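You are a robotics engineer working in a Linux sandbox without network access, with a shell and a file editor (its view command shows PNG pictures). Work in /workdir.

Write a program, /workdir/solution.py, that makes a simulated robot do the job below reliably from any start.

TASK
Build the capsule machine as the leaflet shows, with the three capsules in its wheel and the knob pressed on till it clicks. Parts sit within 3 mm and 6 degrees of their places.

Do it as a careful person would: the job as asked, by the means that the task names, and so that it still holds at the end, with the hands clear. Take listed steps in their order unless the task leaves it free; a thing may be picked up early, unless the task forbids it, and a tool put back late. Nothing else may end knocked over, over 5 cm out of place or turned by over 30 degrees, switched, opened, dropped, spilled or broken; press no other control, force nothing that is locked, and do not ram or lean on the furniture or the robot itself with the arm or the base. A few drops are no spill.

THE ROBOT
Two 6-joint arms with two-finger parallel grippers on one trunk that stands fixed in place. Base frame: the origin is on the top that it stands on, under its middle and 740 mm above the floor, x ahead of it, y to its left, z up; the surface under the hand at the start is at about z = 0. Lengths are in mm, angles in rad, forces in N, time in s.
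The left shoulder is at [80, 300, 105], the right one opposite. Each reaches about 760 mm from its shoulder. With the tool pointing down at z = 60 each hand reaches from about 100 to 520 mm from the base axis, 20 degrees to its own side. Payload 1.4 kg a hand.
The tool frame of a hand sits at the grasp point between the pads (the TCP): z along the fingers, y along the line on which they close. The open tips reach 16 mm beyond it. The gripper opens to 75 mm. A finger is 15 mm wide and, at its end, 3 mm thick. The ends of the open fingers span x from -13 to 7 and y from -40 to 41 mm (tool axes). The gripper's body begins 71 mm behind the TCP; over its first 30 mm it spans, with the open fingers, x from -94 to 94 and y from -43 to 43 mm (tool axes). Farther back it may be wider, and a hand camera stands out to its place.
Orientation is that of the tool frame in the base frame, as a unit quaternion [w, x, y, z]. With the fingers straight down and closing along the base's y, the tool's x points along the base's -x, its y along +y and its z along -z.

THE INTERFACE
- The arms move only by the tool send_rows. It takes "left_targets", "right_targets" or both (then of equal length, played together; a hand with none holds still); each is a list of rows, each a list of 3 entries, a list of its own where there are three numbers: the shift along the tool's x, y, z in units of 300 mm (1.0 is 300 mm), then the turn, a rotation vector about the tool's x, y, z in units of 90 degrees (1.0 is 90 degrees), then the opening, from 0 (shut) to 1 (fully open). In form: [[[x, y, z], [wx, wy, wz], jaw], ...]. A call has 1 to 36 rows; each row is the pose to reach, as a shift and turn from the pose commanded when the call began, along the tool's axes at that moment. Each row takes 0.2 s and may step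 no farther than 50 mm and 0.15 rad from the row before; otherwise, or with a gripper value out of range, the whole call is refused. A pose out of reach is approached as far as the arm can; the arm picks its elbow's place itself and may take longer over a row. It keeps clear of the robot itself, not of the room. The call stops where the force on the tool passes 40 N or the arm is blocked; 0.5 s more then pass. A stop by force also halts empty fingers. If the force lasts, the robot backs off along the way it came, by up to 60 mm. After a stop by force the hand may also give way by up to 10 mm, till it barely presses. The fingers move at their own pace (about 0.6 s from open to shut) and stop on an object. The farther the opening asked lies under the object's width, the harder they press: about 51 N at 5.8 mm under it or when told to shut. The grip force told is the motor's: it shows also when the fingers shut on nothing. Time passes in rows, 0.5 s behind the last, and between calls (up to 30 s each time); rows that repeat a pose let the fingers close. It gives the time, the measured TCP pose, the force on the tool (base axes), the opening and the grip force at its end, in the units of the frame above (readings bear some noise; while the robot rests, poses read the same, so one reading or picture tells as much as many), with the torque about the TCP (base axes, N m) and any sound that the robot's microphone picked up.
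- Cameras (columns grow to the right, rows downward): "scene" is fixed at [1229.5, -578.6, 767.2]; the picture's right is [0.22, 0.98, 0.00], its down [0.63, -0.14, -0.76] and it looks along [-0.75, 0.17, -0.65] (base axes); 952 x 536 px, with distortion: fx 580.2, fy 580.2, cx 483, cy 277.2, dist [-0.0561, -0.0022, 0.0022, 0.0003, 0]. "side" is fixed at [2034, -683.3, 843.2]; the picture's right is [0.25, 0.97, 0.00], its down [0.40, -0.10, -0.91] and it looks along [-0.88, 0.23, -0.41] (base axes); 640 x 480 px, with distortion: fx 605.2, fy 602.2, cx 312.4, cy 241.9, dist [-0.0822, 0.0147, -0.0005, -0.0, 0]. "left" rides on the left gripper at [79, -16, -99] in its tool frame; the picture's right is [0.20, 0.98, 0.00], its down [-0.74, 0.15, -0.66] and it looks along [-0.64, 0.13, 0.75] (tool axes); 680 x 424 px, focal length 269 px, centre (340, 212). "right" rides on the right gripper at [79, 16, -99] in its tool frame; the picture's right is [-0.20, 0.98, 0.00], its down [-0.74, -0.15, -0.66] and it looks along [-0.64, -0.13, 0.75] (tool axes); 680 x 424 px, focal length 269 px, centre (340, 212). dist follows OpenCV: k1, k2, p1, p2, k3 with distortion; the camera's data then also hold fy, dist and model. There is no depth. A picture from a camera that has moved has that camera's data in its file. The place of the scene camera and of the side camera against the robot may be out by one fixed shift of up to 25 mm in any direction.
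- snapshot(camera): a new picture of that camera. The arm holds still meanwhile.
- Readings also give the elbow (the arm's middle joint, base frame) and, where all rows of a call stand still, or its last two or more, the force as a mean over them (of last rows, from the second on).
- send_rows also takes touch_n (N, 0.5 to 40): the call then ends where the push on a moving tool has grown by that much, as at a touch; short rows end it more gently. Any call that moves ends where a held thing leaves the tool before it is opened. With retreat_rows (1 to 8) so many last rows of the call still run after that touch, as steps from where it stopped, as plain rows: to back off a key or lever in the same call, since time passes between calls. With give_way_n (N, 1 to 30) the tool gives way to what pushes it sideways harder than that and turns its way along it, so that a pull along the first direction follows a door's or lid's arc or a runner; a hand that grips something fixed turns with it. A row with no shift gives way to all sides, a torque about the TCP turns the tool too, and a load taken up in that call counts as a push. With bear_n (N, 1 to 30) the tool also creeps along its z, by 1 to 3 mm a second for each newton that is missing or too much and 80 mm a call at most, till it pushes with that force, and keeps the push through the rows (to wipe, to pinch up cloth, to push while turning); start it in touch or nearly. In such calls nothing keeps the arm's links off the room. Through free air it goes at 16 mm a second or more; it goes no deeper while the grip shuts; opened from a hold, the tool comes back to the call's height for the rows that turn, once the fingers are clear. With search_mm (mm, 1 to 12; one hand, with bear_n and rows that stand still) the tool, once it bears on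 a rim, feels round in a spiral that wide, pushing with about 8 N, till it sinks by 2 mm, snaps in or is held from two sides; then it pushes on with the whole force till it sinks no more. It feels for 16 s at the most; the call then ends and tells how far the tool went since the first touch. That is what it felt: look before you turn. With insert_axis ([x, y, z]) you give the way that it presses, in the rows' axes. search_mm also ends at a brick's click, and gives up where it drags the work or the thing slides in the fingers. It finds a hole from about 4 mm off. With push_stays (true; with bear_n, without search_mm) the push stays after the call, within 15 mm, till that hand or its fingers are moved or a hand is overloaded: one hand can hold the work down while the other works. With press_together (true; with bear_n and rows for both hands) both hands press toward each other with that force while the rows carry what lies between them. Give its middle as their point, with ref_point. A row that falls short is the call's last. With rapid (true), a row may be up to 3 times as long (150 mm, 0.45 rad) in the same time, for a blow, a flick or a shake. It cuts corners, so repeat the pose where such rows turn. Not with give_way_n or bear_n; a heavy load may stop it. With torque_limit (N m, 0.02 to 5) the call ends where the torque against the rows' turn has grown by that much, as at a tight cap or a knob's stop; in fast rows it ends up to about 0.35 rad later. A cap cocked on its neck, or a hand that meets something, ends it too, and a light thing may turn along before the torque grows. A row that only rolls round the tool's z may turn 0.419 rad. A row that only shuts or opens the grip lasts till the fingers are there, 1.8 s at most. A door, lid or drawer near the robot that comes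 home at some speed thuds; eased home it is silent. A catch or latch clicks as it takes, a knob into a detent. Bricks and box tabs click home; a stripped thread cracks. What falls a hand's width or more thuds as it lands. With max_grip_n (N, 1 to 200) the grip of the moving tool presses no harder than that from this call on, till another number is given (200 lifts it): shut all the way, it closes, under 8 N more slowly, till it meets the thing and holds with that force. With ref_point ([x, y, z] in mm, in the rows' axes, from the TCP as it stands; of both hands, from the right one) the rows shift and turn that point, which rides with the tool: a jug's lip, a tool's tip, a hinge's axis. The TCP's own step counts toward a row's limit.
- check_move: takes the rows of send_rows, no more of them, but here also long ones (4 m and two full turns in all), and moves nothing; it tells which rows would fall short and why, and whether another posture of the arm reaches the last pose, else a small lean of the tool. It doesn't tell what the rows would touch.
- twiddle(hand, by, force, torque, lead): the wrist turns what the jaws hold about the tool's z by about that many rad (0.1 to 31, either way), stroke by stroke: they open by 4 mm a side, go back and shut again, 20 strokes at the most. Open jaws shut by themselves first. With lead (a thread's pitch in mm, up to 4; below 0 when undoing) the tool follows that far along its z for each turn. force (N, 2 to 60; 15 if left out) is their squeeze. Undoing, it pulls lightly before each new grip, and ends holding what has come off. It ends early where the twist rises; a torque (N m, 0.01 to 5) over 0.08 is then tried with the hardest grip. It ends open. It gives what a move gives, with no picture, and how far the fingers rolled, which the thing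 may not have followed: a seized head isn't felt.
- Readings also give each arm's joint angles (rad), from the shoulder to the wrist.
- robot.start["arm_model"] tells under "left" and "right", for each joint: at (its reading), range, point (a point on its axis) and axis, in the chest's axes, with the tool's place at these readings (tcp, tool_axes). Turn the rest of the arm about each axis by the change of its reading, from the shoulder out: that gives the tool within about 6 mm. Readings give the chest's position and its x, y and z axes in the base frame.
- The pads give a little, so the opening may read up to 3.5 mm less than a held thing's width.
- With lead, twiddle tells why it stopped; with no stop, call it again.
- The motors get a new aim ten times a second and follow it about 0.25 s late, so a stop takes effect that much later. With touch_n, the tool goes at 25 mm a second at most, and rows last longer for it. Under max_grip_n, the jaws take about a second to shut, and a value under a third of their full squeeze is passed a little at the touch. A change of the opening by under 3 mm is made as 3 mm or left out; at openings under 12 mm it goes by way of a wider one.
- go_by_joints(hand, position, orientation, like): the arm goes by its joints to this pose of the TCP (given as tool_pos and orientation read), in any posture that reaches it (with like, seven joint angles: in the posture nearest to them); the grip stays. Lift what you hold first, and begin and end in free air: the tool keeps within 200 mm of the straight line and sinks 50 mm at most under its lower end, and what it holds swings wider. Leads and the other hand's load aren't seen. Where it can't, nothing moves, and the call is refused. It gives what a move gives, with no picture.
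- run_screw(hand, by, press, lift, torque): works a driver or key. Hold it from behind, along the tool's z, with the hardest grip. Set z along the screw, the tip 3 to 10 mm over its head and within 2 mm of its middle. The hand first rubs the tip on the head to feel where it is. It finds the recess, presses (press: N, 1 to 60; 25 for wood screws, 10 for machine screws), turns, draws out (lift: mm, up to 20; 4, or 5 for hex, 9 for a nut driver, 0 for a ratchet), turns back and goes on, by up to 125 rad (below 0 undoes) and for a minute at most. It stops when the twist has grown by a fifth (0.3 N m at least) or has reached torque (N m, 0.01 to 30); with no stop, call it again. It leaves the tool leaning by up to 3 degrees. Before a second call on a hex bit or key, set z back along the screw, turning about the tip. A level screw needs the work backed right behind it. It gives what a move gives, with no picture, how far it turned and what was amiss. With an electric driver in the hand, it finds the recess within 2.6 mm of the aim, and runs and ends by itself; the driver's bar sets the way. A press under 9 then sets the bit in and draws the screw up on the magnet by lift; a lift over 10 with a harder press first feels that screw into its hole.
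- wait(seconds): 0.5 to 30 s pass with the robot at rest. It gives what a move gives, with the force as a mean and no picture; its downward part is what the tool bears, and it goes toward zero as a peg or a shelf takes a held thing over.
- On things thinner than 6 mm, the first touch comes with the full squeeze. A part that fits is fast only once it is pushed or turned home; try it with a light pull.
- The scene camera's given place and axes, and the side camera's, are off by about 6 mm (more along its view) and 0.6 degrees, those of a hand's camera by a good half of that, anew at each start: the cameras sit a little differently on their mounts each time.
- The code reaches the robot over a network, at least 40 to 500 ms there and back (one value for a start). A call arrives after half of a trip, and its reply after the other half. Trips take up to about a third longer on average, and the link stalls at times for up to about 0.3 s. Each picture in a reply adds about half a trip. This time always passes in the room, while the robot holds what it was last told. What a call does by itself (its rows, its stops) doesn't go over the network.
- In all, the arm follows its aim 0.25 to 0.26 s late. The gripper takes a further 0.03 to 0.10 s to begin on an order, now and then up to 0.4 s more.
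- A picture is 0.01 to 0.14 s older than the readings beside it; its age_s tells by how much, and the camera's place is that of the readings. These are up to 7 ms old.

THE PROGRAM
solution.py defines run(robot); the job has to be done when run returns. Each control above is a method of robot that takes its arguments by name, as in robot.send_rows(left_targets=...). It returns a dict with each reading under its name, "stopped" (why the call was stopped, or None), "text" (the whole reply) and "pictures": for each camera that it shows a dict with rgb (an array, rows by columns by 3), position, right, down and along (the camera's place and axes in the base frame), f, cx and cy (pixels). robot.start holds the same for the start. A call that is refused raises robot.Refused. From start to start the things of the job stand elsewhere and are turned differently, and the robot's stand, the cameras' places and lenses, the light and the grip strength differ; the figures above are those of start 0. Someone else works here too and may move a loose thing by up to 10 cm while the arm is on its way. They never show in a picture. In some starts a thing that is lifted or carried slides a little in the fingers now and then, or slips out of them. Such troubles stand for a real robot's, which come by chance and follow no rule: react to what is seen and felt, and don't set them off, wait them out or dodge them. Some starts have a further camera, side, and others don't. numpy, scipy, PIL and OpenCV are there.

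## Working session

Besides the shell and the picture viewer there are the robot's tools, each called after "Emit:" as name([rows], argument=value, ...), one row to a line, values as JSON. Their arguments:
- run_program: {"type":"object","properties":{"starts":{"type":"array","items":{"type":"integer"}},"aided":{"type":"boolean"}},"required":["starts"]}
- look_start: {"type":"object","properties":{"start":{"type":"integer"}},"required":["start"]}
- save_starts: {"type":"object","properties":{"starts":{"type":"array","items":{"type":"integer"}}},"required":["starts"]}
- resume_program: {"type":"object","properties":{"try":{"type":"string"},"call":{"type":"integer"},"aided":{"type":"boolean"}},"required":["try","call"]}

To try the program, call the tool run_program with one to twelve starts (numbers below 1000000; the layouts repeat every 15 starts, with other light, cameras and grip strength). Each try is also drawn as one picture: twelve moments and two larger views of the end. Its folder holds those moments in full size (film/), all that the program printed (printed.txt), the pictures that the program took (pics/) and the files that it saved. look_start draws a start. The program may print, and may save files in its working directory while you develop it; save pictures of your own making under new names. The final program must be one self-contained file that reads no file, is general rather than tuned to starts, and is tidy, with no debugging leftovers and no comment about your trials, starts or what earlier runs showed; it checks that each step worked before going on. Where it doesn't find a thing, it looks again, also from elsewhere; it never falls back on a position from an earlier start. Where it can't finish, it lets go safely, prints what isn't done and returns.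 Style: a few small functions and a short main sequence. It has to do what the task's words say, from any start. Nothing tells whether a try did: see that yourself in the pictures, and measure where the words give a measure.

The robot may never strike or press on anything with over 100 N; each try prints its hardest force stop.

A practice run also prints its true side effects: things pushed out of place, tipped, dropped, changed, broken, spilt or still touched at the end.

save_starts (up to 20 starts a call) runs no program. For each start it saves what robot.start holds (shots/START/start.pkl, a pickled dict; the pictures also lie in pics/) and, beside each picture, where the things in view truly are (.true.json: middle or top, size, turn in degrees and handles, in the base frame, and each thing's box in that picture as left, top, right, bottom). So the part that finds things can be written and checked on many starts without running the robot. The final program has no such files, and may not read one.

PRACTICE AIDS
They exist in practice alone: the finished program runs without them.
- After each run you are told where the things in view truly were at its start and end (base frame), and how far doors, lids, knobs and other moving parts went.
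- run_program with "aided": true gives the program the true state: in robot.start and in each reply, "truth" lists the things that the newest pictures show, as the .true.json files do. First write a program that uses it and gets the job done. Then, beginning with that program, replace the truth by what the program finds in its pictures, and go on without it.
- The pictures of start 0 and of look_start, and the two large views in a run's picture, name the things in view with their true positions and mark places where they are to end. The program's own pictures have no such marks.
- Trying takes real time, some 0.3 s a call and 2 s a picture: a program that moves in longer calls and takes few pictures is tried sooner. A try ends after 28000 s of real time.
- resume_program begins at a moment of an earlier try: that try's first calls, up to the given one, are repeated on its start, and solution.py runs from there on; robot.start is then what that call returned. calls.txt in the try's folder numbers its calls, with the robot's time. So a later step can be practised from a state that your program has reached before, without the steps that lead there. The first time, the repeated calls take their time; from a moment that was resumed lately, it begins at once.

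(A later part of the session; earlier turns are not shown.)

Emit:
run_program(starts=[0,1,2,33,4,5,6,7], aided=true)

```text
start 0: the program ran to its end; ended at 57 s after 18 calls; force stops 0; side effects: none; picture: runs/009_start0/film.png
truly, at the start (base frame, mm): machine housing middle [387.0, -268.0, 54.0], turned 128.0 degrees; capsule ramp middle [225.0, 69.0, 20.0], turned 54.0 degrees; catch cup middle [462.0, -70.0, 14.0], turned 179.0 degrees; deck plate middle [480.0, -472.0, 14.0], turned 147.0 degrees; dosing wheel middle [656.0, -582.0, 59.0], turned -69.0 degrees; prize capsule middle [792.0, -395.0, 15.0], turned -92.0 degrees; prize capsule middle [710.0, -485.0, 15.0], turned -36.0 degrees; prize capsule middle [793.0, -553.0, 15.0], turned 169.0 degrees; grooved post middle [133.0, -150.0, 47.0], turned 100.0 degrees; window pane middle [337.0, -57.0, 52.0], turned 134.0 degrees; grooved post middle [141.0, 37.0, 47.0], turned 122.0 degrees; window pane middle [301.0, -92.0, 52.0], turned 134.0 degrees; grooved post middle [62.0, -103.0, 47.0], turned 127.0 degrees; window pane middle [266.0, -127.0, 52.0], turned 134.0 degrees; grooved post middle [216.0, -16.0, 47.0], turned 140.0 degrees; window pane middle [230.0, -161.0, 52.0], turned 134.0 degrees
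truly, at the end (base frame, mm): machine housing middle [387.0, -268.0, 54.0], turned 128.0 degrees; capsule ramp middle [225.0, 69.0, 20.0], turned 54.0 degrees; catch cup middle [462.0, -70.0, 14.0], turned 179.0 degrees; deck plate middle [486.0, -469.0, 14.0], turned 145.0 degrees; dosing wheel middle [656.0, -582.0, 59.0], turned -69.0 degrees; prize capsule middle [792.0, -395.0, 15.0], turned -92.0 degrees; prize capsule middle [710.0, -485.0, 15.0], turned -36.0 degrees; prize capsule middle [793.0, -553.0, 15.0], turned 169.0 degrees; grooved post middle [133.0, -150.0, 47.0], turned 100.0 degrees; window pane middle [337.0, -57.0, 52.0], turned 134.0 degrees; grooved post middle [141.0, 37.0, 47.0], turned 122.0 degrees; window pane middle [301.0, -92.0, 52.0], turned 134.0 degrees; grooved post middle [62.0, -103.0, 47.0], turned 127.0 degrees; window pane middle [266.0, -127.0, 52.0], turned 134.0 degrees; grooved post middle [216.0, -16.0, 47.0], turned 140.0 degrees; window pane middle [230.0, -161.0, 52.0], turned 134.0 degrees
 False q0.44 n58 s1.4 | -0.0 0.0 0.0 -0.0 0.0 -0.0
[  5 c 15 t  50 cpu  3]    fit v5 wheel True q0.66 n150 s1.0 | 1.1 -2.4 -1.5 0.1 0.1 -0.0
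[  5 c 16 t  56 cpu  3]    move l 192 to [256. -35. 216.] miss [-0.6  0.6  0.8] [-0.  -0.2 -0.1  0.3 -0.1 -0.1] F [-2.  1. -1.] open 75.0
[  6 c 17 t  56 cpu  4] view left
[  6 c 17 t  56 cpu  4]    fingers q0.77 n161 | 0.1 -0.0 -0.1 -0.0 0.1 0.0
[  6 c 17 t  56 cpu  4]    fit v6 lid True q0.72 n224 s0.9 | 5.8 -2.9 -1.1 -0.1 -0.1 0.6
[  6 c 17 t  56 cpu  4]    fit v6 housing True q0.79 n283 s2.2 | -2.4 1.7 0.6 0.2 -0.1 0.4
[  7 c 18 t  56 cpu  4] view scene
[  7 c 18 t  56 cpu  4]    fit v7 housing True q0.75 n348 s1.2 | 0.1 -0.0 -0.2 -0.1 0.0 -0.0
[  7 c 18 t  56 cpu  4]    fit v7 lid True q0.85 n294 s2.0 | 0.1 -0.1 -0.2 0.0 0.0 -0.0
[  7 c 18 t  56 cpu  4]    fit v7 wheel True q0.69 n384 s1.0 | 0.1 -0.0 -0.0 0.0 -0.0 -0.1
[  7 c 18 t  56 cpu  5]    fit v5 ramp True q0.78 n193 s2.1 | -3.1 -3.0 -1.8 -0.0 0.1 0.4
[  7 c 18 t  56 cpu  5]    fit v4 ramp True q0.57 n144 s1.7 | 5.4 8.9 4.7 1.1 -0.7 -0.0
[  7 c 18 t  56 cpu  5] find ramp True 211.4 83.6 0.0 0.0 0.0 54.9
[  7 c 18 t  56 cpu  6]    fit v5 knob True q0.85 n56 s1.9 | -1.0 -0.0 -0.1 -0.0 -0.0 0.0
[  7 c 18 t  56 cpu  6]    fit v4 knob True q0.55 n50 s1.4 | 0.4 -0.9 1.5 0.1 -0.2 0.0
[  7 c 18 t  56 cpu  6] find knob True 324.5 58.1 0.0 0.0 0.0 -22.2
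[  7 c 18 t  56 cpu  7]    fit v2 cup True q0.66 n141 s1.1 | -0.3 0.4 -0.6 0.1 0.0 -0.0
[  7 c 18 t  56 cpu  7]    fit v5 cup True q0.76 n177 s1.7 | -0.2 0.3 -0.7 0.1 -0.1 -0.1
[  7 c 18 t  56 cpu  7] find cup True 450.6 -55.4 0.0 0.0 0.0 179.3
[  7 c 18 t  56 cpu  8]    fit v7 capsule0 True q0.81 n51 s0.5 | -0.1 -0.0 -0.2 -0.0 0.0 -0.0
[  7 c 18 t  56 cpu  8]    fit v3 capsule0 True q0.71 n64 s0.9 | -0.1 0.3 0.1 -0.0 -0.0 0.0
[  7 c 18 t  56 cpu  8] find capsule0 True 702.8 -470.4 0.0 0.0 0.0 -4.1
[  7 c 18 t  56 cpu  9]    fit v7 capsule1 True q0.83 n51 s0.4 | -0.1 0.0 -0.2 0.0 0.0 -0.0
[  7 c 18 t  56 cpu  9]    fit v3 capsule1 True q0.73 n52 s2.6 | 0.4 0.4 0.8 -0.1 -0.2 0.1
[  7 c 18 t  56 cpu  9] find capsule1 True 786.2 -538.7 0.0 0.0 0.0 7.4
[  7 c 18 t  56 cpu 10]    fit v7 capsule2 True q0.84 n51 s0.5 | -0.1 0.0 -0.2 -0.0 0.0 -0.0
[  7 c 18 t  56 cpu 10]    fit v3 capsule2 True q0.77 n50 s0.8 | 0.0 0.1 0.2 0.0 -0.0 -0.0
[  7 c 18 t  56 cpu 10] find capsule2 True 784.0 -379.8 0.0 0.0 0.0 -4.7
[  7 c 18 t  56 cpu 14] find rack False 
[  7 c 18 t  56 cpu 17] find post0 False 
[  7 c 18 t  56 cpu 17] END rss 199

start 1: the program ran to its end; ended at 57 s after 19 calls; force stops 0; side effects: none; picture: runs/009_start1/film.png
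truly, at the start (base frame, mm): machine housing middle [354.0, -309.0, 54.0], turned -48.0 degrees; capsule ramp middle [519.0, -171.0, 20.0], turned 91.0 degrees; catch cup middle [354.0, -2.0, 14.0], turned -57.0 degrees; deck plate middle [491.0, -435.0, 14.0], turned 137.0 degrees; dosing wheel middle [617.0, -591.0, 59.0], turned 167.0 degrees; prize capsule middle [705.0, -500.0, 15.0], turned -63.0 degrees; prize capsule middle [775.0, -555.0, 15.0], turned -97.0 degrees; prize capsule middle [759.0, -465.0, 15.0], turned 114.0 degrees; grooved post middle [239.0, 66.0, 47.0], turned 145.0 degrees; window pane middle [259.0, -117.0, 52.0], turned 144.0 degrees; grooved post middle [134.0, 56.0, 47.0], turned 135.0 degrees; window pane middle [229.0, -157.0, 52.0], turned 144.0 degrees; grooved post middle [66.0, -135.0, 47.0], turned 117.0 degrees; window pane middle [199.0, -197.0, 52.0], turned 144.0 degrees; grooved post middle [-7.0, -126.0, 47.0], turned 132.0 degrees; window pane middle [169.0, -238.0, 52.0], turned 144.0 degrees
truly, at the end (base frame, mm): machine housing middle [354.0, -309.0, 54.0], turned -48.0 degrees; capsule ramp middle [519.0, -171.0, 20.0], turned 91.0 degrees; catch cup middle [354.0, -2.0, 14.0], turned -57.0 degrees; deck plate middle [491.0, -435.0, 14.0], turned 137.0 degrees; dosing wheel middle [617.0, -591.0, 59.0], turned 167.0 degrees; prize capsule middle [705.0, -500.0, 15.0], turned -63.0 degrees; prize capsule middle [775.0, -555.0, 15.0], turned -97.0 degrees; prize capsule middle [759.0, -465.0, 15.0], turned 114.0 degrees; grooved post middle [239.0, 66.0, 47.0], turned 145.0 degrees; window pane middle [259.0, -117.0, 52.0], turned 144.0 degrees; grooved post middle [134.0, 56.0, 47.0], turned 135.0 degrees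; window pane middle [229.0, -157.0, 52.0], turned 144.0 degrees; grooved post middle [66.0, -135.0, 47.0], turned 117.0 degrees; window pane middle [199.0, -197.0, 52.0], turned 144.0 degrees; grooved post middle [-7.0, -126.0, 47.0], turned 132.0 degrees; window pane middle [169.0, -238.0, 52.0], turned 144.0 degrees
eel None q0.00 n0 s0.0 | 0.0 0.0 -0.0 -0.0 -0.0 0.0
[  5 c 17 t  55 cpu  3]    move l 184 to [242. -59. 249.] miss [-0.5 -1.9  0.9] [-0.3  0.2 -0.4 -0.1 -0.2  0.1] F [-2.  1. -2.] open 75.0
[  6 c 18 t  55 cpu  3] view left
[  6 c 18 t  55 cpu  4]    fingers q0.70 n170 | 0.0 -0.1 0.1 -0.2 0.2 -0.1
[  6 c 18 t  55 cpu  4]    fit v6 lid True q0.58 n201 s1.7 | 6.3 4.3 -6.3 0.2 -0.3 1.0
[  6 c 18 t  55 cpu  4]    fit v6 deck True q0.51 n99 s2.5 | 4.5 2.3 2.5 0.0 -0.2 -0.3
[  6 c 18 t  55 cpu  4]    fit v6 wheel True q0.63 n150 s1.4 | -0.5 0.1 -1.0 0.2 -0.1 -0.2
[  7 c 19 t  55 cpu  4] view scene
[  7 c 19 t  55 cpu  4]    fit v7 housing True q0.71 n353 s0.8 | -0.4 -0.4 -0.6 0.0 -0.0 0.0
[  7 c 19 t  55 cpu  4]    fit v7 lid True q0.78 n213 s1.4 | -0.7 0.5 -1.3 0.0 0.0 -0.0
[  7 c 19 t  55 cpu  4]    fit v7 deck True q0.74 n218 s1.0 | -0.2 -0.3 0.4 0.0 -0.0 0.0
[  7 c 19 t  55 cpu  5]    fit v6 ramp True q0.71 n164 s2.2 | -1.3 -1.7 -2.1 -0.1 0.2 -0.2
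[  7 c 19 t  55 cpu  5]    fit v4 ramp True q0.67 n118 s1.6 | 0.8 0.5 -0.7 0.1 0.1 0.1
[  7 c 19 t  55 cpu  5] find ramp True 513.8 -172.0 0.0 0.0 0.0 91.0
[  7 c 19 t  55 cpu  6]    fit v5 knob False q0.45 n58 s3.5 | 0.0 -0.0 0.0 -0.0 0.0 -0.0
[  7 c 19 t  55 cpu  6]    fit v4 knob True q0.84 n51 s4.6 | -5.4 -1.3 4.7 0.4 0.4 0.0
[  7 c 19 t  55 cpu  6] find knob True 175.5 19.1 0.0 0.0 0.0 -28.2
[  7 c 19 t  55 cpu  7]    fit v4 cup True q0.72 n199 s2.6 | 0.8 0.6 -1.2 -0.1 -0.2 -0.6
[  7 c 19 t  55 cpu  7]    fit v5 cup True q0.62 n217 s3.3 | -0.9 1.7 -1.9 -0.2 -0.4 -0.2
[  7 c 19 t  55 cpu  7] find cup True 350.8 -2.8 0.0 0.0 0.0 -57.2
[  7 c 19 t  55 cpu  8]    fit v7 capsule0 True q0.87 n33 s1.0 | -0.6 0.4 -0.4 -0.0 0.0 0.0
[  7 c 19 t  55 cpu  8]    fit v1 capsule0 True q0.87 n33 s0.6 | -0.3 -0.0 -0.5 -0.0 0.0 0.0
[  7 c 19 t  55 cpu  8] find capsule0 True 701.7 -503.6 0.0 0.0 0.0 -17.9
[  7 c 19 t  55 cpu  8]    fit v1 capsule1 True q0.86 n32 s1.0 | -0.5 0.3 -0.2 -0.0 -0.0 0.0
[  7 c 19 t  55 cpu  8]    fit v7 capsule1 True q0.87 n32 s0.6 | -0.2 -0.0 -0.4 -0.0 0.0 0.0
[  7 c 19 t  55 cpu  8] find capsule1 True 755.3 -468.7 0.0 0.0 0.0 -31.7
[  7 c 19 t  55 cpu  9]    fit v7 capsule2 True q0.86 n32 s1.1 | -0.7 -0.0 -0.4 0.0 0.0 0.0
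[  7 c 19 t  55 cpu  9]    fit v1 capsule2 True q0.86 n32 s0.7 | -0.3 -0.1 -0.4 0.0 0.0 0.0
[  7 c 19 t  55 cpu  9] find capsule2 True 771.4 -559.4 0.0 0.0 0.0 8.3
[  7 c 19 t  55 cpu 13] find rack False 
[  7 c 19 t  55 cpu 16] find post0 False 
[  7 c 19 t  55 cpu 16] END rss 199

start 2: the program ran to its end; ended at 43 s after 17 calls; force stops 0; side effects: none; picture: runs/009_start2/film.png
truly, at the start (base frame, mm): machine housing middle [386.0, -255.0, 54.0], turned 133.0 degrees; capsule ramp middle [307.0, -19.0, 20.0], turned 142.0 degrees; catch cup middle [273.0, 64.0, 14.0], turned -92.0 degrees; deck plate middle [492.0, -480.0, 14.0], turned 49.0 degrees; dosing wheel middle [685.0, -668.0, 59.0], turned 43.0 degrees; prize capsule middle [700.0, -503.0, 15.0], turned 178.0 degrees; prize capsule middle [764.0, -571.0, 15.0], turned -140.0 degrees; prize capsule middle [764.0, -398.0, 15.0], turned -149.0 degrees; grooved post middle [203.0, 6.0, 47.0], turned 119.0 degrees; window pane middle [279.0, -95.0, 52.0], turned 135.0 degrees; grooved post middle [74.0, -118.0, 47.0], turned 147.0 degrees; window pane middle [244.0, -131.0, 52.0], turned 135.0 degrees; grooved post middle [151.0, -27.0, 47.0], turned 127.0 degrees; window pane middle [209.0, -166.0, 52.0], turned 135.0 degrees; grooved post middle [33.0, -181.0, 47.0], turned 124.0 degrees; window pane middle [173.0, -202.0, 52.0], turned 135.0 degrees
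truly, at the end (base frame, mm): machine housing middle [386.0, -255.0, 54.0], turned 133.0 degrees; capsule ramp middle [307.0, -19.0, 20.0], turned 142.0 degrees; catch cup middle [273.0, 64.0, 14.0], turned -92.0 degrees; deck plate middle [492.0, -480.0, 14.0], turned 49.0 degrees; dosing wheel middle [685.0, -668.0, 59.0], turned 43.0 degrees; prize capsule middle [700.0, -503.0, 15.0], turned 178.0 degrees; prize capsule middle [764.0, -571.0, 15.0], turned -140.0 degrees; prize capsule middle [764.0, -398.0, 15.0], turned -149.0 degrees; grooved post middle [203.0, 6.0, 47.0], turned 119.0 degrees; window pane middle [279.0, -95.0, 52.0], turned 135.0 degrees; grooved post middle [74.0, -118.0, 47.0], turned 147.0 degrees; window pane middle [244.0, -131.0, 52.0], turned 135.0 degrees; grooved post middle [151.0, -27.0, 47.0], turned 127.0 degrees; window pane middle [209.0, -166.0, 52.0], turned 135.0 degrees; grooved post middle [33.0, -181.0, 47.0], turned 124.0 degrees; window pane middle [173.0, -202.0, 52.0], turned 135.0 degrees
 -0.3
[  5 c 15 t  42 cpu  4]    move l 175 to [251. -71. 218.] miss [-1.6 -0.3 -2. ] [-0.3  0.2 -0.1  0.4 -0.2  0. ] F [-1.  2. -1.] open 75.1
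[  6 c 16 t  42 cpu  4] view left
[  6 c 16 t  42 cpu  4]    fingers q0.67 n156 | -0.0 -0.0 0.1 -0.0 0.1 0.1
[  6 c 16 t  42 cpu  4]    fit v6 lid True q0.54 n164 s0.9 | 10.0 -0.8 -1.8 -0.1 -0.3 0.7
[  6 c 16 t  42 cpu  4]    fit v6 deck True q0.50 n170 s1.3 | 0.0 -2.3 0.6 -0.0 0.2 0.4
[  6 c 16 t  42 cpu  4]    fit v6 wheel True q0.68 n109 s1.8 | -0.8 0.6 -1.4 0.3 0.1 -0.0
[  7 c 17 t  42 cpu  4] view scene
[  7 c 17 t  42 cpu  4]    fit v7 lid True q0.80 n268 s1.1 | -0.3 0.4 -0.8 0.0 0.0 0.0
[  7 c 17 t  42 cpu  4]    fit v7 deck True q0.68 n275 s1.1 | 0.1 -0.2 -0.1 -0.0 -0.0 -0.0
[  7 c 17 t  42 cpu  4]    fit v7 wheel True q0.69 n347 s0.4 | 0.0 -0.0 -0.0 -0.0 0.0 0.0
[  7 c 17 t  42 cpu  6]    fit v6 housing True q0.74 n264 s1.5 | -1.6 -0.8 -2.1 -0.1 0.2 -0.1
[  7 c 17 t  42 cpu  6]    fit v5 housing True q0.64 n160 s1.5 | 0.0 1.2 0.8 0.1 -0.1 0.3
[  7 c 17 t  42 cpu  6] find housing True 365.3 -276.3 0.0 0.0 0.0 133.0
[  7 c 17 t  42 cpu  7]    fit v5 ramp True q0.80 n160 s2.3 | -2.3 1.1 -1.8 0.1 0.1 0.1
[  7 c 17 t  42 cpu  7]    fit v4 ramp False q0.45 n157 s1.3 | 0.0 0.0 -0.0 -0.0 0.0 0.0
[  7 c 17 t  42 cpu  7] find ramp True 306.9 -18.3 0.0 0.0 0.0 141.9
[  7 c 17 t  42 cpu  8]    fit v7 knob True q0.86 n37 s2.7 | 2.7 -1.1 -1.2 0.0 -0.3 -0.0
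[  7 c 17 t  42 cpu  8]    fit v1 knob None q0.00 n0 s0.0 | -0.0 0.0 0.0 -0.0 0.0 0.0
[  7 c 17 t  42 cpu  8] find knob True 172.0 -320.0 0.0 0.0 0.0 -12.2
[  7 c 17 t  42 cpu  9]    fit v6 cup True q0.61 n99 s0.7 | -0.2 -0.3 0.1 0.0 0.0 -0.1
[  7 c 17 t  42 cpu  9]    fit v4 cup True q0.51 n212 s1.8 | -1.9 3.6 -1.7 -0.1 -0.2 -0.2
[  7 c 17 t  42 cpu  9] find cup True 272.2 65.3 0.0 -0.0 -0.0 -91.6
[  7 c 17 t  42 cpu 10]    fit v1 capsule0 True q0.86 n42 s1.6 | 0.6 -0.9 -0.6 0.0 0.1 -0.0
[  7 c 17 t  42 cpu 10]    fit v7 capsule0 True q0.86 n42 s0.6 | -0.1 -0.1 -0.3 -0.0 0.0 -0.0
[  7 c 17 t  42 cpu 10] find capsule0 True 702.2 -500.7 0.0 0.0 0.0 9.6
[  7 c 17 t  42 cpu 10]    fit v1 capsule1 True q0.86 n40 s1.0 | -0.7 -0.3 -0.3 0.0 0.0 0.0
[  7 c 17 t  42 cpu 10]    fit v7 capsule1 True q0.86 n40 s0.6 | -0.3 -0.2 -0.3 -0.0 0.0 -0.0
[  7 c 17 t  42 cpu 10] find capsule1 True 765.6 -569.3 0.0 0.0 0.0 -12.5
[  7 c 17 t  42 cpu 11] find capsule2 False 
[  7 c 17 t  42 cpu 15] find rack False 
[  7 c 17 t  42 cpu 19] find post0 False 
[  7 c 17 t  42 cpu 19] END rss 199

start 33: the program ran to its end; ended at 52 s after 19 calls; force stops 0; side effects: none; picture: runs/009_start33/film.png
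truly, at the start (base frame, mm): machine housing middle [392.0, -249.0, 54.0], turned 131.0 degrees; capsule ramp middle [201.0, -396.0, 20.0], turned -25.0 degrees; catch cup middle [267.0, 68.0, 14.0], turned 171.0 degrees; deck plate middle [494.0, -481.0, 14.0], turned 125.0 degrees; dosing wheel middle [645.0, -617.0, 59.0], turned -131.0 degrees; prize capsule middle [662.0, -468.0, 15.0], turned -121.0 degrees; prize capsule middle [717.0, -545.0, 15.0], turned 108.0 degrees; prize capsule middle [543.0, -647.0, 15.0], turned -126.0 degrees; grooved post middle [278.0, -28.0, 47.0], turned 98.0 degrees; window pane middle [265.0, -109.0, 52.0], turned 127.0 degrees; grooved post middle [138.0, 47.0, 47.0], turned 165.0 degrees; window pane middle [225.0, -139.0, 52.0], turned 127.0 degrees; grooved post middle [62.0, -93.0, 47.0], turned 157.0 degrees; window pane middle [185.0, -169.0, 52.0], turned 127.0 degrees; grooved post middle [-17.0, -104.0, 47.0], turned 165.0 degrees; window pane middle [145.0, -199.0, 52.0], turned 127.0 degrees
truly, at the end (base frame, mm): machine housing middle [392.0, -249.0, 54.0], turned 131.0 degrees; capsule ramp middle [201.0, -396.0, 20.0], turned -25.0 degrees; catch cup middle [267.0, 68.0, 14.0], turned 171.0 degrees; deck plate middle [494.0, -481.0, 14.0], turned 125.0 degrees; dosing wheel middle [645.0, -617.0, 59.0], turned -131.0 degrees; prize capsule middle [662.0, -468.0, 15.0], turned -121.0 degrees; prize capsule middle [717.0, -545.0, 15.0], turned 108.0 degrees; prize capsule middle [543.0, -647.0, 15.0], turned -126.0 degrees; grooved post middle [278.0, -28.0, 47.0], turned 98.0 degrees; window pane middle [265.0, -109.0, 52.0], turned 127.0 degrees; grooved post middle [138.0, 47.0, 47.0], turned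 165.0 degrees; window pane middle [225.0, -139.0, 52.0], turned 127.0 degrees; grooved post middle [62.0, -93.0, 47.0], turned 157.0 degrees; window pane middle [185.0, -169.0, 52.0], turned 127.0 degrees; grooved post middle [-17.0, -104.0, 47.0], turned 165.0 degrees; window pane middle [145.0, -199.0, 52.0], turned 127.0 degrees
 t  52 cpu  4] view left
[  6 c 18 t  52 cpu  4]    fingers q0.72 n160 | -0.0 -0.0 0.2 -0.1 0.1 -0.1
[  6 c 18 t  52 cpu  4]    fit v6 housing True q0.71 n334 s1.2 | 0.1 -6.1 -0.3 0.1 -0.2 0.8
[  6 c 18 t  52 cpu  4]    fit v6 deck True q0.54 n211 s1.2 | 0.3 0.3 -1.3 -0.2 -0.3 -0.1
[  6 c 18 t  52 cpu  4]    fit v6 wheel True q0.68 n200 s1.5 | 0.1 0.0 -1.0 0.1 -0.0 -0.0
[  7 c 19 t  52 cpu  4] view scene
[  7 c 19 t  52 cpu  4]    fit v7 housing True q0.70 n346 s1.3 | 0.3 0.3 -0.5 0.0 0.0 0.0
[  7 c 19 t  52 cpu  4]    fit v7 lid True q0.81 n296 s0.9 | -0.1 0.0 -0.3 0.0 0.0 -0.0
[  7 c 19 t  52 cpu  4]    fit v7 deck True q0.65 n332 s0.9 | 0.0 -0.0 -0.1 -0.0 0.0 -0.0
[  7 c 19 t  52 cpu  5]    fit v1 ramp True q0.75 n145 s4.8 | 2.5 -1.5 -1.5 0.2 -0.3 1.0
[  7 c 19 t  52 cpu  5]    fit v7 ramp True q0.76 n145 s2.1 | 0.3 -0.0 -0.3 0.0 -0.1 0.1
[  7 c 19 t  52 cpu  5] find ramp True 192.0 -395.1 0.0 0.0 0.0 -24.8
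[  7 c 19 t  52 cpu  6]    fit v7 knob True q0.87 n49 s2.8 | 0.9 2.4 0.3 0.0 0.0 0.0
[  7 c 19 t  52 cpu  6]    fit v1 knob True q0.86 n49 s1.1 | 0.2 0.2 0.1 0.0 0.0 0.0
[  7 c 19 t  52 cpu  6] find knob True 555.0 -160.1 0.0 0.0 0.0 -23.7
[  7 c 19 t  52 cpu  7]    fit v6 cup True q0.87 n154 s2.4 | -0.5 2.0 -2.3 0.2 -0.0 0.1
[  7 c 19 t  52 cpu  7]    fit v4 cup True q0.76 n206 s0.9 | 0.4 0.3 -1.1 0.2 0.1 0.1
[  7 c 19 t  52 cpu  7] find cup True 256.1 70.3 0.0 0.0 0.0 170.8
[  7 c 19 t  52 cpu  8]    fit v1 capsule0 True q0.86 n49 s0.4 | -0.1 0.1 -0.2 0.0 0.0 -0.0
[  7 c 19 t  52 cpu  8]    fit v3 capsule0 True q0.76 n58 s0.8 | 0.1 0.2 -0.2 0.0 0.0 0.0
[  7 c 19 t  52 cpu  8] find capsule0 True 706.7 -546.9 0.0 0.0 0.0 38.4
[  7 c 19 t  52 cpu  9]    fit v1 capsule1 True q0.86 n47 s1.2 | 0.2 -0.2 -0.2 0.0 0.0 -0.0
[  7 c 19 t  52 cpu  9]    fit v7 capsule1 True q0.86 n47 s0.7 | -0.0 -0.1 -0.2 0.0 0.0 0.0
[  7 c 19 t  52 cpu  9] find capsule1 True 651.8 -469.4 0.0 0.0 0.0 -8.5
[  7 c 19 t  52 cpu  9]    fit v1 capsule2 True q0.83 n44 s0.4 | -0.0 -0.1 -0.1 0.0 0.0 -0.0
[  7 c 19 t  52 cpu  9]    fit v6 capsule2 True q0.76 n23 s0.3 | 0.1 0.1 -0.0 0.0 -0.0 -0.0
[  7 c 19 t  52 cpu  9] find capsule2 True 532.6 -647.8 0.0 0.0 0.0 -35.8
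[  7 c 19 t  52 cpu 12]    fit v6 rack True q0.72 n325 s2.4 | 0.4 0.2 0.5 0.1 -0.0 0.0
[  7 c 19 t  52 cpu 12]    fit v5 rack True q0.74 n363 s2.5 | 1.0 -0.0 1.5 0.4 -0.2 -0.2
[  7 c 19 t  52 cpu 12] find rack True 192.7 -153.8 0.0 0.0 0.0 127.1
[  7 c 19 t  52 cpu 15] find post0 False 
[  7 c 19 t  52 cpu 15] END rss 199

start 4: the program ran to its end; ended at 54 s after 18 calls; force stops 0; side effects: none; picture: runs/009_start4/film.png
truly, at the start (base frame, mm): machine housing middle [405.0, -261.0, 54.0], turned 136.0 degrees; capsule ramp middle [377.0, -68.0, 20.0], turned -118.0 degrees; catch cup middle [522.0, -142.0, 14.0], turned -155.0 degrees; deck plate middle [488.0, -458.0, 14.0], turned -138.0 degrees; dosing wheel middle [593.0, -649.0, 59.0], turned -160.0 degrees; prize capsule middle [569.0, -191.0, 15.0], turned -135.0 degrees; prize capsule middle [664.0, -486.0, 15.0], turned -143.0 degrees; prize capsule middle [725.0, -429.0, 15.0], turned -152.0 degrees; grooved post middle [278.0, -46.0, 47.0], turned 95.0 degrees; window pane middle [264.0, -127.0, 52.0], turned 143.0 degrees; grooved post middle [96.0, 19.0, 47.0], turned 166.0 degrees; window pane middle [234.0, -166.0, 52.0], turned 143.0 degrees; grooved post middle [157.0, 0.0, 47.0], turned 152.0 degrees; window pane middle [204.0, -206.0, 52.0], turned 143.0 degrees; grooved post middle [110.0, -68.0, 47.0], turned 153.0 degrees; window pane middle [173.0, -246.0, 52.0], turned 143.0 degrees
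truly, at the end (base frame, mm): machine housing middle [405.0, -261.0, 54.0], turned 136.0 degrees; capsule ramp middle [377.0, -68.0, 20.0], turned -118.0 degrees; catch cup middle [522.0, -142.0, 14.0], turned -155.0 degrees; deck plate middle [488.0, -458.0, 14.0], turned -138.0 degrees; dosing wheel middle [593.0, -649.0, 59.0], turned -160.0 degrees; prize capsule middle [569.0, -191.0, 15.0], turned -135.0 degrees; prize capsule middle [664.0, -486.0, 15.0], turned -143.0 degrees; prize capsule middle [725.0, -429.0, 15.0], turned -152.0 degrees; grooved post middle [278.0, -46.0, 47.0], turned 95.0 degrees; window pane middle [264.0, -127.0, 52.0], turned 143.0 degrees; grooved post middle [96.0, 19.0, 47.0], turned 166.0 degrees; window pane middle [234.0, -166.0, 52.0], turned 143.0 degrees; grooved post middle [157.0, 0.0, 47.0], turned 152.0 degrees; window pane middle [204.0, -206.0, 52.0], turned 143.0 degrees; grooved post middle [110.0, -68.0, 47.0], turned 153.0 degrees; window pane middle [173.0, -246.0, 52.0], turned 143.0 degrees
rue q0.67 n156 s0.9 | -0.4 -0.2 -0.3 0.0 -0.0 -0.0
[  5 c 16 t  53 cpu  4]    move l 217 to [222. -98. 210.] miss [ 1.4 -0.2  0.7] [ 0.1  0.1 -0.3  0.1 -0.  -0.1] F [-0.  2. -1.] open 75.1
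[  6 c 17 t  53 cpu  4] view left
[  6 c 17 t  53 cpu  4]    fingers q0.73 n153 | 0.0 0.0 -0.0 -0.1 0.1 0.0
[  6 c 17 t  53 cpu  4]    fit v6 housing True q0.74 n265 s2.0 | -1.7 -13.6 -4.6 -1.1 -0.0 0.3
[  6 c 17 t  53 cpu  4]    fit v6 lid True q0.59 n134 s1.0 | -0.1 0.4 -0.1 0.0 0.0 -0.0
[  6 c 17 t  53 cpu  4]    fit v6 deck True q0.59 n89 s0.8 | 0.1 -0.1 0.1 0.0 -0.0 0.0
[  7 c 18 t  53 cpu  4] view scene
[  7 c 18 t  53 cpu  4]    fit v7 housing True q0.77 n354 s1.0 | 0.4 0.3 -0.5 0.0 0.0 0.0
[  7 c 18 t  53 cpu  4]    fit v7 lid True q0.72 n275 s1.0 | -0.1 -0.1 -0.2 0.0 -0.0 -0.0
[  7 c 18 t  53 cpu  4]    fit v7 deck True q0.66 n298 s0.6 | -0.0 -0.1 -0.1 0.0 0.0 0.0
[  7 c 18 t  53 cpu  5]    fit v5 ramp True q0.60 n78 s1.3 | -0.2 -1.2 -0.0 -0.0 -0.0 0.1
[  7 c 18 t  53 cpu  5]    fit v4 ramp True q0.77 n149 s1.7 | -0.0 0.7 -0.9 0.1 -0.1 -0.2
[  7 c 18 t  53 cpu  5] find ramp True 374.0 -67.9 0.0 -0.0 -0.0 -117.8
[  7 c 18 t  53 cpu  6]    fit v6 knob None q0.00 n0 s0.0 | 0.0 0.0 0.0 0.0 0.0 0.0
[  7 c 18 t  53 cpu  6]    fit v4 knob True q0.85 n47 s1.6 | -0.2 0.0 0.9 0.1 0.1 0.0
[  7 c 18 t  53 cpu  6] find knob True 326.1 68.3 0.0 0.0 0.0 -21.3
[  7 c 18 t  53 cpu  7]    fit v6 cup True q0.78 n197 s1.8 | 0.3 -0.3 -0.4 0.1 -0.1 0.1
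[  7 c 18 t  53 cpu  7]    fit v1 cup True q0.76 n181 s1.6 | 0.0 0.2 -0.7 0.0 -0.1 -0.0
[  7 c 18 t  53 cpu  7] find cup True 519.0 -142.7 0.0 -0.0 -0.0 -154.6
[  7 c 18 t  53 cpu  8]    fit v1 capsule0 True q0.84 n43 s0.8 | 0.2 -0.2 -0.3 0.0 0.0 -0.0
[  7 c 18 t  53 cpu  8]    fit v7 capsule0 True q0.84 n43 s0.5 | -0.1 -0.0 -0.2 0.0 0.0 0.0
[  7 c 18 t  53 cpu  8] find capsule0 True 661.2 -487.4 0.0 0.0 0.0 2.2
[  7 c 18 t  53 cpu  8]    fit v1 capsule1 True q0.84 n45 s0.4 | -0.1 0.0 -0.2 -0.0 0.0 0.0
[  7 c 18 t  53 cpu  8]    fit v7 capsule1 True q0.84 n45 s0.3 | -0.1 0.0 -0.2 -0.0 0.0 0.0
[  7 c 18 t  53 cpu  8] find capsule1 True 566.8 -192.2 0.0 0.0 0.0 16.6
[  7 c 18 t  53 cpu  9]    fit v7 capsule2 True q0.86 n45 s0.4 | -0.1 -0.1 -0.3 -0.0 0.0 -0.0
[  7 c 18 t  53 cpu  9]    fit v2 capsule2 True q0.74 n40 s0.4 | -0.0 0.1 -0.1 0.0 0.0 0.0
[  7 c 18 t  53 cpu  9] find capsule2 True 722.5 -430.4 0.0 0.0 0.0 -28.1
[  7 c 18 t  53 cpu 13] find rack False 
[  7 c 18 t  53 cpu 16] find post0 False 
[  7 c 18 t  53 cpu 16] END rss 199

start 5: the program ran to its end; ended at 57 s after 18 calls; force stops 0; side effects: none; picture: runs/009_start5/film.png
truly, at the start (base frame, mm): machine housing middle [410.0, -244.0, 54.0], turned 129.0 degrees; capsule ramp middle [188.0, 103.0, 20.0], turned -45.0 degrees; catch cup middle [318.0, 1.0, 14.0], turned 124.0 degrees; deck plate middle [517.0, -451.0, 14.0], turned 147.0 degrees; dosing wheel middle [701.0, -627.0, 59.0], turned 106.0 degrees; prize capsule middle [690.0, -461.0, 15.0], turned 32.0 degrees; prize capsule middle [754.0, -491.0, 15.0], turned -168.0 degrees; prize capsule middle [549.0, -613.0, 15.0], turned -13.0 degrees; grooved post middle [149.0, -33.0, 47.0], turned 96.0 degrees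; window pane middle [237.0, -106.0, 52.0], turned 137.0 degrees; grooved post middle [124.0, 11.0, 47.0], turned 167.0 degrees; window pane middle [203.0, -142.0, 52.0], turned 137.0 degrees; grooved post middle [51.0, -117.0, 47.0], turned 119.0 degrees; window pane middle [169.0, -179.0, 52.0], turned 137.0 degrees; grooved post middle [79.0, -81.0, 47.0], turned 136.0 degrees; window pane middle [134.0, -215.0, 52.0], turned 137.0 degrees
truly, at the end (base frame, mm): machine housing middle [410.0, -244.0, 54.0], turned 129.0 degrees; capsule ramp middle [188.0, 103.0, 20.0], turned -45.0 degrees; catch cup middle [318.0, 1.0, 14.0], turned 124.0 degrees; deck plate middle [517.0, -451.0, 14.0], turned 147.0 degrees; dosing wheel middle [701.0, -627.0, 59.0], turned 106.0 degrees; prize capsule middle [690.0, -461.0, 15.0], turned 32.0 degrees; prize capsule middle [754.0, -491.0, 15.0], turned -168.0 degrees; prize capsule middle [549.0, -613.0, 15.0], turned -13.0 degrees; grooved post middle [149.0, -33.0, 47.0], turned 96.0 degrees; window pane middle [237.0, -106.0, 52.0], turned 137.0 degrees; grooved post middle [124.0, 11.0, 47.0], turned 167.0 degrees; window pane middle [203.0, -142.0, 52.0], turned 137.0 degrees; grooved post middle [51.0, -117.0, 47.0], turned 119.0 degrees; window pane middle [169.0, -179.0, 52.0], turned 137.0 degrees; grooved post middle [79.0, -81.0, 47.0], turned 136.0 degrees; window pane middle [134.0, -215.0, 52.0], turned 137.0 degrees
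ousing True q0.71 n252 s1.5 | 0.6 -3.8 -0.0 -0.7 0.3 0.2
[  6 c 17 t  56 cpu  4]    fit v6 lid False q0.41 n140 s1.0 | 0.0 0.0 0.0 0.0 0.0 0.0
[  6 c 17 t  56 cpu  4]    fit v6 deck True q0.61 n173 s0.5 | 0.0 -0.2 0.1 0.0 0.0 0.1
[  6 c 17 t  56 cpu  4]    fit v6 wheel True q0.69 n196 s1.3 | -0.5 -0.3 -0.7 0.1 0.1 -0.0
[  7 c 18 t  56 cpu  4] view scene
[  7 c 18 t  56 cpu  4]    fit v7 housing True q0.77 n350 s1.0 | 0.4 0.3 -0.5 0.0 0.0 -0.0
[  7 c 18 t  56 cpu  4]    fit v7 lid True q0.76 n268 s0.9 | -0.2 0.1 -0.2 0.0 -0.0 0.0
[  7 c 18 t  56 cpu  4]    fit v7 deck True q0.68 n290 s0.8 | 0.0 -0.1 -0.1 -0.0 0.0 -0.0
[  7 c 18 t  56 cpu  5]    fit v6 ramp True q0.85 n204 s1.9 | 1.4 -0.4 -1.7 -0.0 -0.1 0.1
[  7 c 18 t  56 cpu  5]    fit v1 ramp True q0.79 n129 s4.0 | 0.5 -1.1 -3.7 -0.1 -0.3 0.1
[  7 c 18 t  56 cpu  5] find ramp True 191.3 103.8 0.0 0.0 0.0 -44.5
[  7 c 18 t  56 cpu  6]    fit v4 knob True q0.85 n47 s1.2 | -1.7 0.2 0.7 0.0 -0.1 0.1
[  7 c 18 t  56 cpu  6]    fit v5 knob True q0.87 n48 s1.2 | 0.3 0.4 0.1 0.0 -0.0 -0.0
[  7 c 18 t  56 cpu  6] find knob True 393.8 -59.1 0.0 0.0 0.0 0.2
[  7 c 18 t  56 cpu  7]    fit v5 cup True q0.74 n218 s1.1 | -0.2 -0.7 -0.2 0.0 0.0 -0.2
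[  7 c 18 t  56 cpu  7]    fit v4 cup True q0.75 n207 s1.5 | -0.4 -1.4 -0.5 0.1 0.0 -0.4
[  7 c 18 t  56 cpu  7] find cup True 321.1 2.7 0.0 0.0 0.0 124.0
[  7 c 18 t  56 cpu  8]    fit v1 capsule0 True q0.84 n46 s1.0 | -0.1 -0.3 -0.2 0.0 0.0 -0.0
[  7 c 18 t  56 cpu  8]    fit v7 capsule0 True q0.84 n46 s0.6 | -0.2 -0.1 -0.3 0.0 0.0 -0.0
[  7 c 18 t  56 cpu  8] find capsule0 True 696.2 -460.9 0.0 0.0 0.0 10.4
[  7 c 18 t  56 cpu  8]    fit v1 capsule1 True q0.80 n41 s1.4 | 0.3 -0.0 -0.3 0.0 -0.0 0.0
[  7 c 18 t  56 cpu  8]    fit v7 capsule1 True q0.80 n41 s1.0 | -0.0 0.0 -0.2 0.0 -0.0 -0.0
[  7 c 18 t  56 cpu  8] find capsule1 True 554.8 -612.7 0.0 0.0 0.0 26.1
[  7 c 18 t  56 cpu  9]    fit v7 capsule2 True q0.83 n48 s0.9 | -0.4 -0.0 -0.3 0.0 0.0 -0.0
[  7 c 18 t  56 cpu  9]    fit v1 capsule2 True q0.83 n48 s0.7 | -0.3 0.1 -0.3 0.0 0.0 -0.0
[  7 c 18 t  56 cpu  9] find capsule2 True 759.7 -490.6 0.0 0.0 0.0 31.7
[  7 c 18 t  56 cpu 13] find rack False 
[  7 c 18 t  56 cpu 15]    fit v7 post0 True q0.65 n107 s0.4 | 0.1 -0.1 -0.0 -0.0 0.0 0.1
[  7 c 18 t  56 cpu 15]    fit v6 post0 False q0.42 n29 s1.1 | -0.0 -0.0 0.0 0.0 0.0 0.0
[  7 c 18 t  56 cpu 15] find post0 True 82.5 -80.9 0.0 0.0 0.0 45.6
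[  7 c 18 t  56 cpu 19] find post1 False 
[  7 c 18 t  56 cpu 19] END rss 199

start 6: the program ran to its end; ended at 48 s after 18 calls; force stops 0; side effects: none; picture: runs/009_start6/film.png
truly, at the start (base frame, mm): machine housing middle [408.0, -230.0, 54.0], turned 140.0 degrees; capsule ramp middle [340.0, -41.0, 20.0], turned 151.0 degrees; catch cup middle [207.0, 82.0, 14.0], turned -138.0 degrees; deck plate middle [502.0, -441.0, 14.0], turned 133.0 degrees; dosing wheel middle [648.0, -659.0, 59.0], turned -91.0 degrees; prize capsule middle [729.0, -432.0, 15.0], turned 101.0 degrees; prize capsule middle [463.0, -568.0, 15.0], turned -141.0 degrees; prize capsule middle [549.0, -587.0, 15.0], turned -113.0 degrees; grooved post middle [261.0, -22.0, 47.0], turned 143.0 degrees; window pane middle [253.0, -92.0, 52.0], turned 140.0 degrees; grooved post middle [90.0, 13.0, 47.0], turned 133.0 degrees; window pane middle [221.0, -130.0, 52.0], turned 140.0 degrees; grooved post middle [35.0, -149.0, 47.0], turned 141.0 degrees; window pane middle [188.0, -169.0, 52.0], turned 140.0 degrees; grooved post middle [135.0, 46.0, 47.0], turned 120.0 degrees; window pane middle [156.0, -207.0, 52.0], turned 140.0 degrees
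truly, at the end (base frame, mm): machine housing middle [408.0, -230.0, 54.0], turned 140.0 degrees; capsule ramp middle [340.0, -41.0, 20.0], turned 151.0 degrees; catch cup middle [207.0, 82.0, 14.0], turned -138.0 degrees; deck plate middle [502.0, -441.0, 14.0], turned 133.0 degrees; dosing wheel middle [648.0, -659.0, 59.0], turned -91.0 degrees; prize capsule middle [729.0, -432.0, 15.0], turned 101.0 degrees; prize capsule middle [463.0, -568.0, 15.0], turned -141.0 degrees; prize capsule middle [549.0, -587.0, 15.0], turned -113.0 degrees; grooved post middle [261.0, -22.0, 47.0], turned 143.0 degrees; window pane middle [253.0, -92.0, 52.0], turned 140.0 degrees; grooved post middle [90.0, 13.0, 47.0], turned 133.0 degrees; window pane middle [221.0, -130.0, 52.0], turned 140.0 degrees; grooved post middle [35.0, -149.0, 47.0], turned 141.0 degrees; window pane middle [188.0, -169.0, 52.0], turned 140.0 degrees; grooved post middle [135.0, 46.0, 47.0], turned 120.0 degrees; window pane middle [156.0, -207.0, 52.0], turned 140.0 degrees
  4] view left
[  6 c 17 t  48 cpu  4]    fingers q0.75 n158 | 0.2 -0.0 -0.1 -0.2 0.2 -0.1
[  6 c 17 t  48 cpu  4]    fit v6 housing True q0.74 n340 s0.9 | 0.6 5.7 -2.1 0.6 0.4 -0.1
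[  6 c 17 t  48 cpu  4]    fit v6 deck True q0.66 n172 s0.9 | -0.1 0.0 -0.6 -0.1 -0.1 0.0
[  6 c 17 t  48 cpu  4]    fit v6 wheel True q0.75 n197 s1.2 | 0.2 0.1 -0.9 0.1 0.0 0.1
[  7 c 18 t  48 cpu  4] view scene
[  7 c 18 t  48 cpu  4]    fit v7 housing True q0.74 n342 s1.6 | 0.9 0.2 -0.7 0.0 0.0 -0.0
[  7 c 18 t  48 cpu  4]    fit v7 lid True q0.80 n274 s0.8 | -0.0 -0.0 -0.1 0.0 -0.0 -0.0
[  7 c 18 t  48 cpu  4]    fit v7 deck True q0.67 n297 s0.7 | 0.1 -0.1 -0.0 -0.0 0.0 -0.0
[  7 c 18 t  48 cpu  5]    fit v5 ramp True q0.74 n167 s1.7 | -0.7 -1.5 -0.8 0.1 0.1 -0.1
[  7 c 18 t  48 cpu  5]    fit v1 ramp True q0.83 n125 s3.8 | -1.3 -0.6 -1.4 0.1 0.1 -0.0
[  7 c 18 t  48 cpu  5] find ramp True 344.5 -37.5 0.0 0.0 0.0 150.5
[  7 c 18 t  48 cpu  6]    fit v7 knob True q0.88 n48 s2.2 | 1.3 -0.2 -0.2 -0.0 0.0 0.0
[  7 c 18 t  48 cpu  6]    fit v1 knob True q0.88 n48 s1.1 | 0.3 -0.1 0.0 -0.0 0.0 0.0
[  7 c 18 t  48 cpu  6] find knob True 579.3 -167.4 0.0 0.0 0.0 5.0
[  7 c 18 t  48 cpu  7]    fit v4 cup True q0.78 n167 s1.4 | -0.8 -0.5 0.2 -0.0 0.0 -0.1
[  7 c 18 t  48 cpu  7]    fit v1 cup True q0.78 n155 s2.6 | 0.6 0.4 -1.2 0.1 0.0 -0.0
[  7 c 18 t  48 cpu  7] find cup True 210.9 85.4 0.0 -0.0 -0.0 -137.8
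[  7 c 18 t  48 cpu  8]    fit v7 capsule0 True q0.80 n48 s1.3 | 0.2 0.1 -0.3 0.0 -0.0 0.0
[  7 c 18 t  48 cpu  8]    fit v1 capsule0 True q0.79 n47 s0.8 | -0.0 0.1 -0.2 0.0 -0.0 0.0
[  7 c 18 t  48 cpu  8] find capsule0 True 555.9 -584.2 0.0 0.0 0.0 34.1
[  7 c 18 t  48 cpu  8]    fit v1 capsule1 True q0.80 n41 s2.0 | 0.2 0.4 -0.3 0.0 -0.0 0.0
[  7 c 18 t  48 cpu  8]    fit v7 capsule1 True q0.83 n41 s1.5 | 0.1 0.1 -0.2 0.0 -0.0 0.0
[  7 c 18 t  48 cpu  8] find capsule1 True 469.4 -566.6 0.0 0.0 0.0 14.0
[  7 c 18 t  48 cpu  9]    fit v7 capsule2 True q0.82 n46 s0.4 | -0.2 -0.1 -0.2 -0.0 0.0 0.0
[  7 c 18 t  48 cpu  9]    fit v2 capsule2 True q0.76 n43 s0.6 | -0.0 0.1 -0.2 -0.0 0.0 0.0
[  7 c 18 t  48 cpu  9] find capsule2 True 734.1 -430.5 0.0 0.0 0.0 -42.0
[  7 c 18 t  48 cpu 12]    fit v4 rack True q0.63 n395 s5.0 | -0.1 -0.1 0.1 -0.2 -0.1 -0.1
[  7 c 18 t  48 cpu 12]    fit v5 rack True q0.76 n393 s2.0 | 0.8 0.5 1.3 0.2 -0.1 0.0
[  7 c 18 t  48 cpu 12] find rack True 209.0 -147.1 0.0 0.0 0.0 139.9
[  7 c 18 t  48 cpu 15] find post0 False 
[  7 c 18 t  48 cpu 15] END rss 199

start 7: the program ran to its end; ended at 52 s after 19 calls; force stops 0; side effects: none; picture: runs/009_start7/film.png
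truly, at the start (base frame, mm): machine housing middle [383.0, -247.0, 54.0], turned 141.0 degrees; capsule ramp middle [446.0, -63.0, 20.0], turned -118.0 degrees; catch cup middle [524.0, -126.0, 14.0], turned -110.0 degrees; deck plate middle [472.0, -432.0, 14.0], turned 134.0 degrees; dosing wheel middle [623.0, -526.0, 59.0], turned -54.0 degrees; prize capsule middle [688.0, -625.0, 15.0], turned -54.0 degrees; prize capsule middle [717.0, -428.0, 15.0], turned 116.0 degrees; prize capsule middle [772.0, -519.0, 15.0], turned 11.0 degrees; grooved post middle [233.0, 51.0, 47.0], turned 147.0 degrees; window pane middle [249.0, -101.0, 52.0], turned 139.0 degrees; grooved post middle [167.0, -3.0, 47.0], turned 108.0 degrees; window pane middle [216.0, -139.0, 52.0], turned 139.0 degrees; grooved post middle [74.0, -128.0, 47.0], turned 139.0 degrees; window pane middle [184.0, -176.0, 52.0], turned 139.0 degrees; grooved post middle [18.0, -174.0, 47.0], turned 176.0 degrees; window pane middle [151.0, -214.0, 52.0], turned 139.0 degrees
truly, at the end (base frame, mm): machine housing middle [383.0, -247.0, 54.0], turned 141.0 degrees; capsule ramp middle [446.0, -63.0, 20.0], turned -118.0 degrees; catch cup middle [524.0, -126.0, 14.0], turned -110.0 degrees; deck plate middle [472.0, -432.0, 14.0], turned 134.0 degrees; dosing wheel middle [623.0, -526.0, 59.0], turned -54.0 degrees; prize capsule middle [688.0, -625.0, 15.0], turned -54.0 degrees; prize capsule middle [717.0, -428.0, 15.0], turned 116.0 degrees; prize capsule middle [772.0, -519.0, 15.0], turned 11.0 degrees; grooved post middle [233.0, 51.0, 47.0], turned 147.0 degrees; window pane middle [249.0, -101.0, 52.0], turned 139.0 degrees; grooved post middle [167.0, -3.0, 47.0], turned 108.0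 degrees; window pane middle [216.0, -139.0, 52.0], turned 139.0 degrees; grooved post middle [74.0, -128.0, 47.0], turned 139.0 degrees; window pane middle [184.0, -176.0, 52.0], turned 139.0 degrees; grooved post middle [18.0, -174.0, 47.0], turned 176.0 degrees; window pane middle [151.0, -214.0, 52.0], turned 139.0 degrees
q0.37 n18 s1.1 | -0.0 0.0 -0.0 0.0 0.0 -0.0
[  5 c 17 t  51 cpu  4]    move l 236 to [291. -68. 229.] miss [-0.7 -0.6  0.5] [-0.1  0.  -0.1  0.1 -0.   0.2] F [-2.  4. -3.] open 75.0
[  6 c 18 t  51 cpu  4] view left
[  6 c 18 t  51 cpu  4]    fingers q0.74 n153 | 0.1 -0.0 -0.0 -0.1 0.1 -0.0
[  6 c 18 t  51 cpu  4]    fit v6 housing True q0.73 n337 s0.6 | -0.1 -2.1 -0.8 -0.1 -0.0 -0.3
[  6 c 18 t  51 cpu  4]    fit v6 lid True q0.83 n207 s1.2 | 0.5 0.8 0.4 0.1 -0.1 0.0
[  6 c 18 t  51 cpu  4]    fit v6 deck True q0.58 n123 s0.8 | 0.2 0.0 -0.4 -0.1 -0.1 -0.0
[  7 c 19 t  51 cpu  4] view scene
[  7 c 19 t  51 cpu  4]    fit v7 housing True q0.74 n344 s2.1 | 0.4 -0.3 -0.2 -0.0 0.0 -0.1
[  7 c 19 t  51 cpu  4]    fit v7 lid True q0.71 n324 s1.1 | 0.2 -0.2 0.2 0.0 -0.0 0.0
[  7 c 19 t  51 cpu  4]    fit v7 deck True q0.63 n343 s2.1 | -0.1 -0.2 -0.1 -0.0 -0.0 -0.0
[  7 c 19 t  51 cpu  5]    fit v1 ramp True q0.65 n133 s1.0 | 0.1 0.4 -0.3 0.0 -0.0 0.2
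[  7 c 19 t  51 cpu  5]    fit v7 ramp True q0.65 n134 s0.5 | 0.0 -0.0 -0.0 0.0 -0.0 0.1
[  7 c 19 t  51 cpu  5] find ramp True 447.6 -62.4 0.0 -0.0 -0.0 -118.1
[  7 c 19 t  51 cpu  6]    fit v4 knob True q0.85 n51 s2.3 | 0.2 0.2 1.4 0.3 0.1 0.0
[  7 c 19 t  51 cpu  6]    fit v1 knob True q0.84 n48 s0.7 | 0.5 0.1 -0.0 -0.0 -0.0 -0.0
[  7 c 19 t  51 cpu  6] find knob True 375.9 31.3 0.0 0.0 0.0 -8.9
[  7 c 19 t  51 cpu  7]    fit v7 cup True q0.79 n159 s0.2 | 0.0 -0.0 -0.1 -0.0 -0.0 -0.0
[  7 c 19 t  51 cpu  7]    fit v2 cup True q0.75 n194 s1.8 | 0.3 0.3 -0.6 0.0 -0.1 -0.1
[  7 c 19 t  51 cpu  7] find cup True 526.1 -126.5 0.0 -0.0 -0.0 -109.6
[  7 c 19 t  51 cpu  8]    fit v1 capsule0 True q0.77 n65 s0.9 | -0.2 -0.4 -0.3 0.0 0.0 -0.0
[  7 c 19 t  51 cpu  8]    fit v7 capsule0 True q0.79 n65 s0.6 | -0.2 -0.0 -0.3 0.0 0.0 0.0
[  7 c 19 t  51 cpu  8] find capsule0 True 718.8 -430.2 0.0 0.0 0.0 2.8
[  7 c 19 t  51 cpu  8]    fit v7 capsule1 True q0.78 n61 s0.4 | -0.1 -0.0 -0.2 0.0 0.0 0.0
[  7 c 19 t  51 cpu  8]    fit v3 capsule1 True q0.82 n52 s0.9 | 0.3 0.1 0.2 -0.0 -0.0 0.0
[  7 c 19 t  51 cpu  8] find capsule1 True 773.8 -522.2 0.0 0.0 0.0 20.0
[  7 c 19 t  51 cpu  9]    fit v7 capsule2 True q0.79 n52 s0.5 | -0.1 -0.0 -0.2 0.0 0.0 0.0
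[  7 c 19 t  51 cpu  9]    fit v3 capsule2 True q0.83 n43 s1.0 | -0.3 -0.1 -0.0 0.0 -0.0 -0.0
[  7 c 19 t  51 cpu  9] find capsule2 True 689.9 -628.6 0.0 0.0 0.0 1.5
[  7 c 19 t  51 cpu 13] find rack False 
[  7 c 19 t  51 cpu 17] find post0 False 
[  7 c 19 t  51 cpu 17] END rss 199
```

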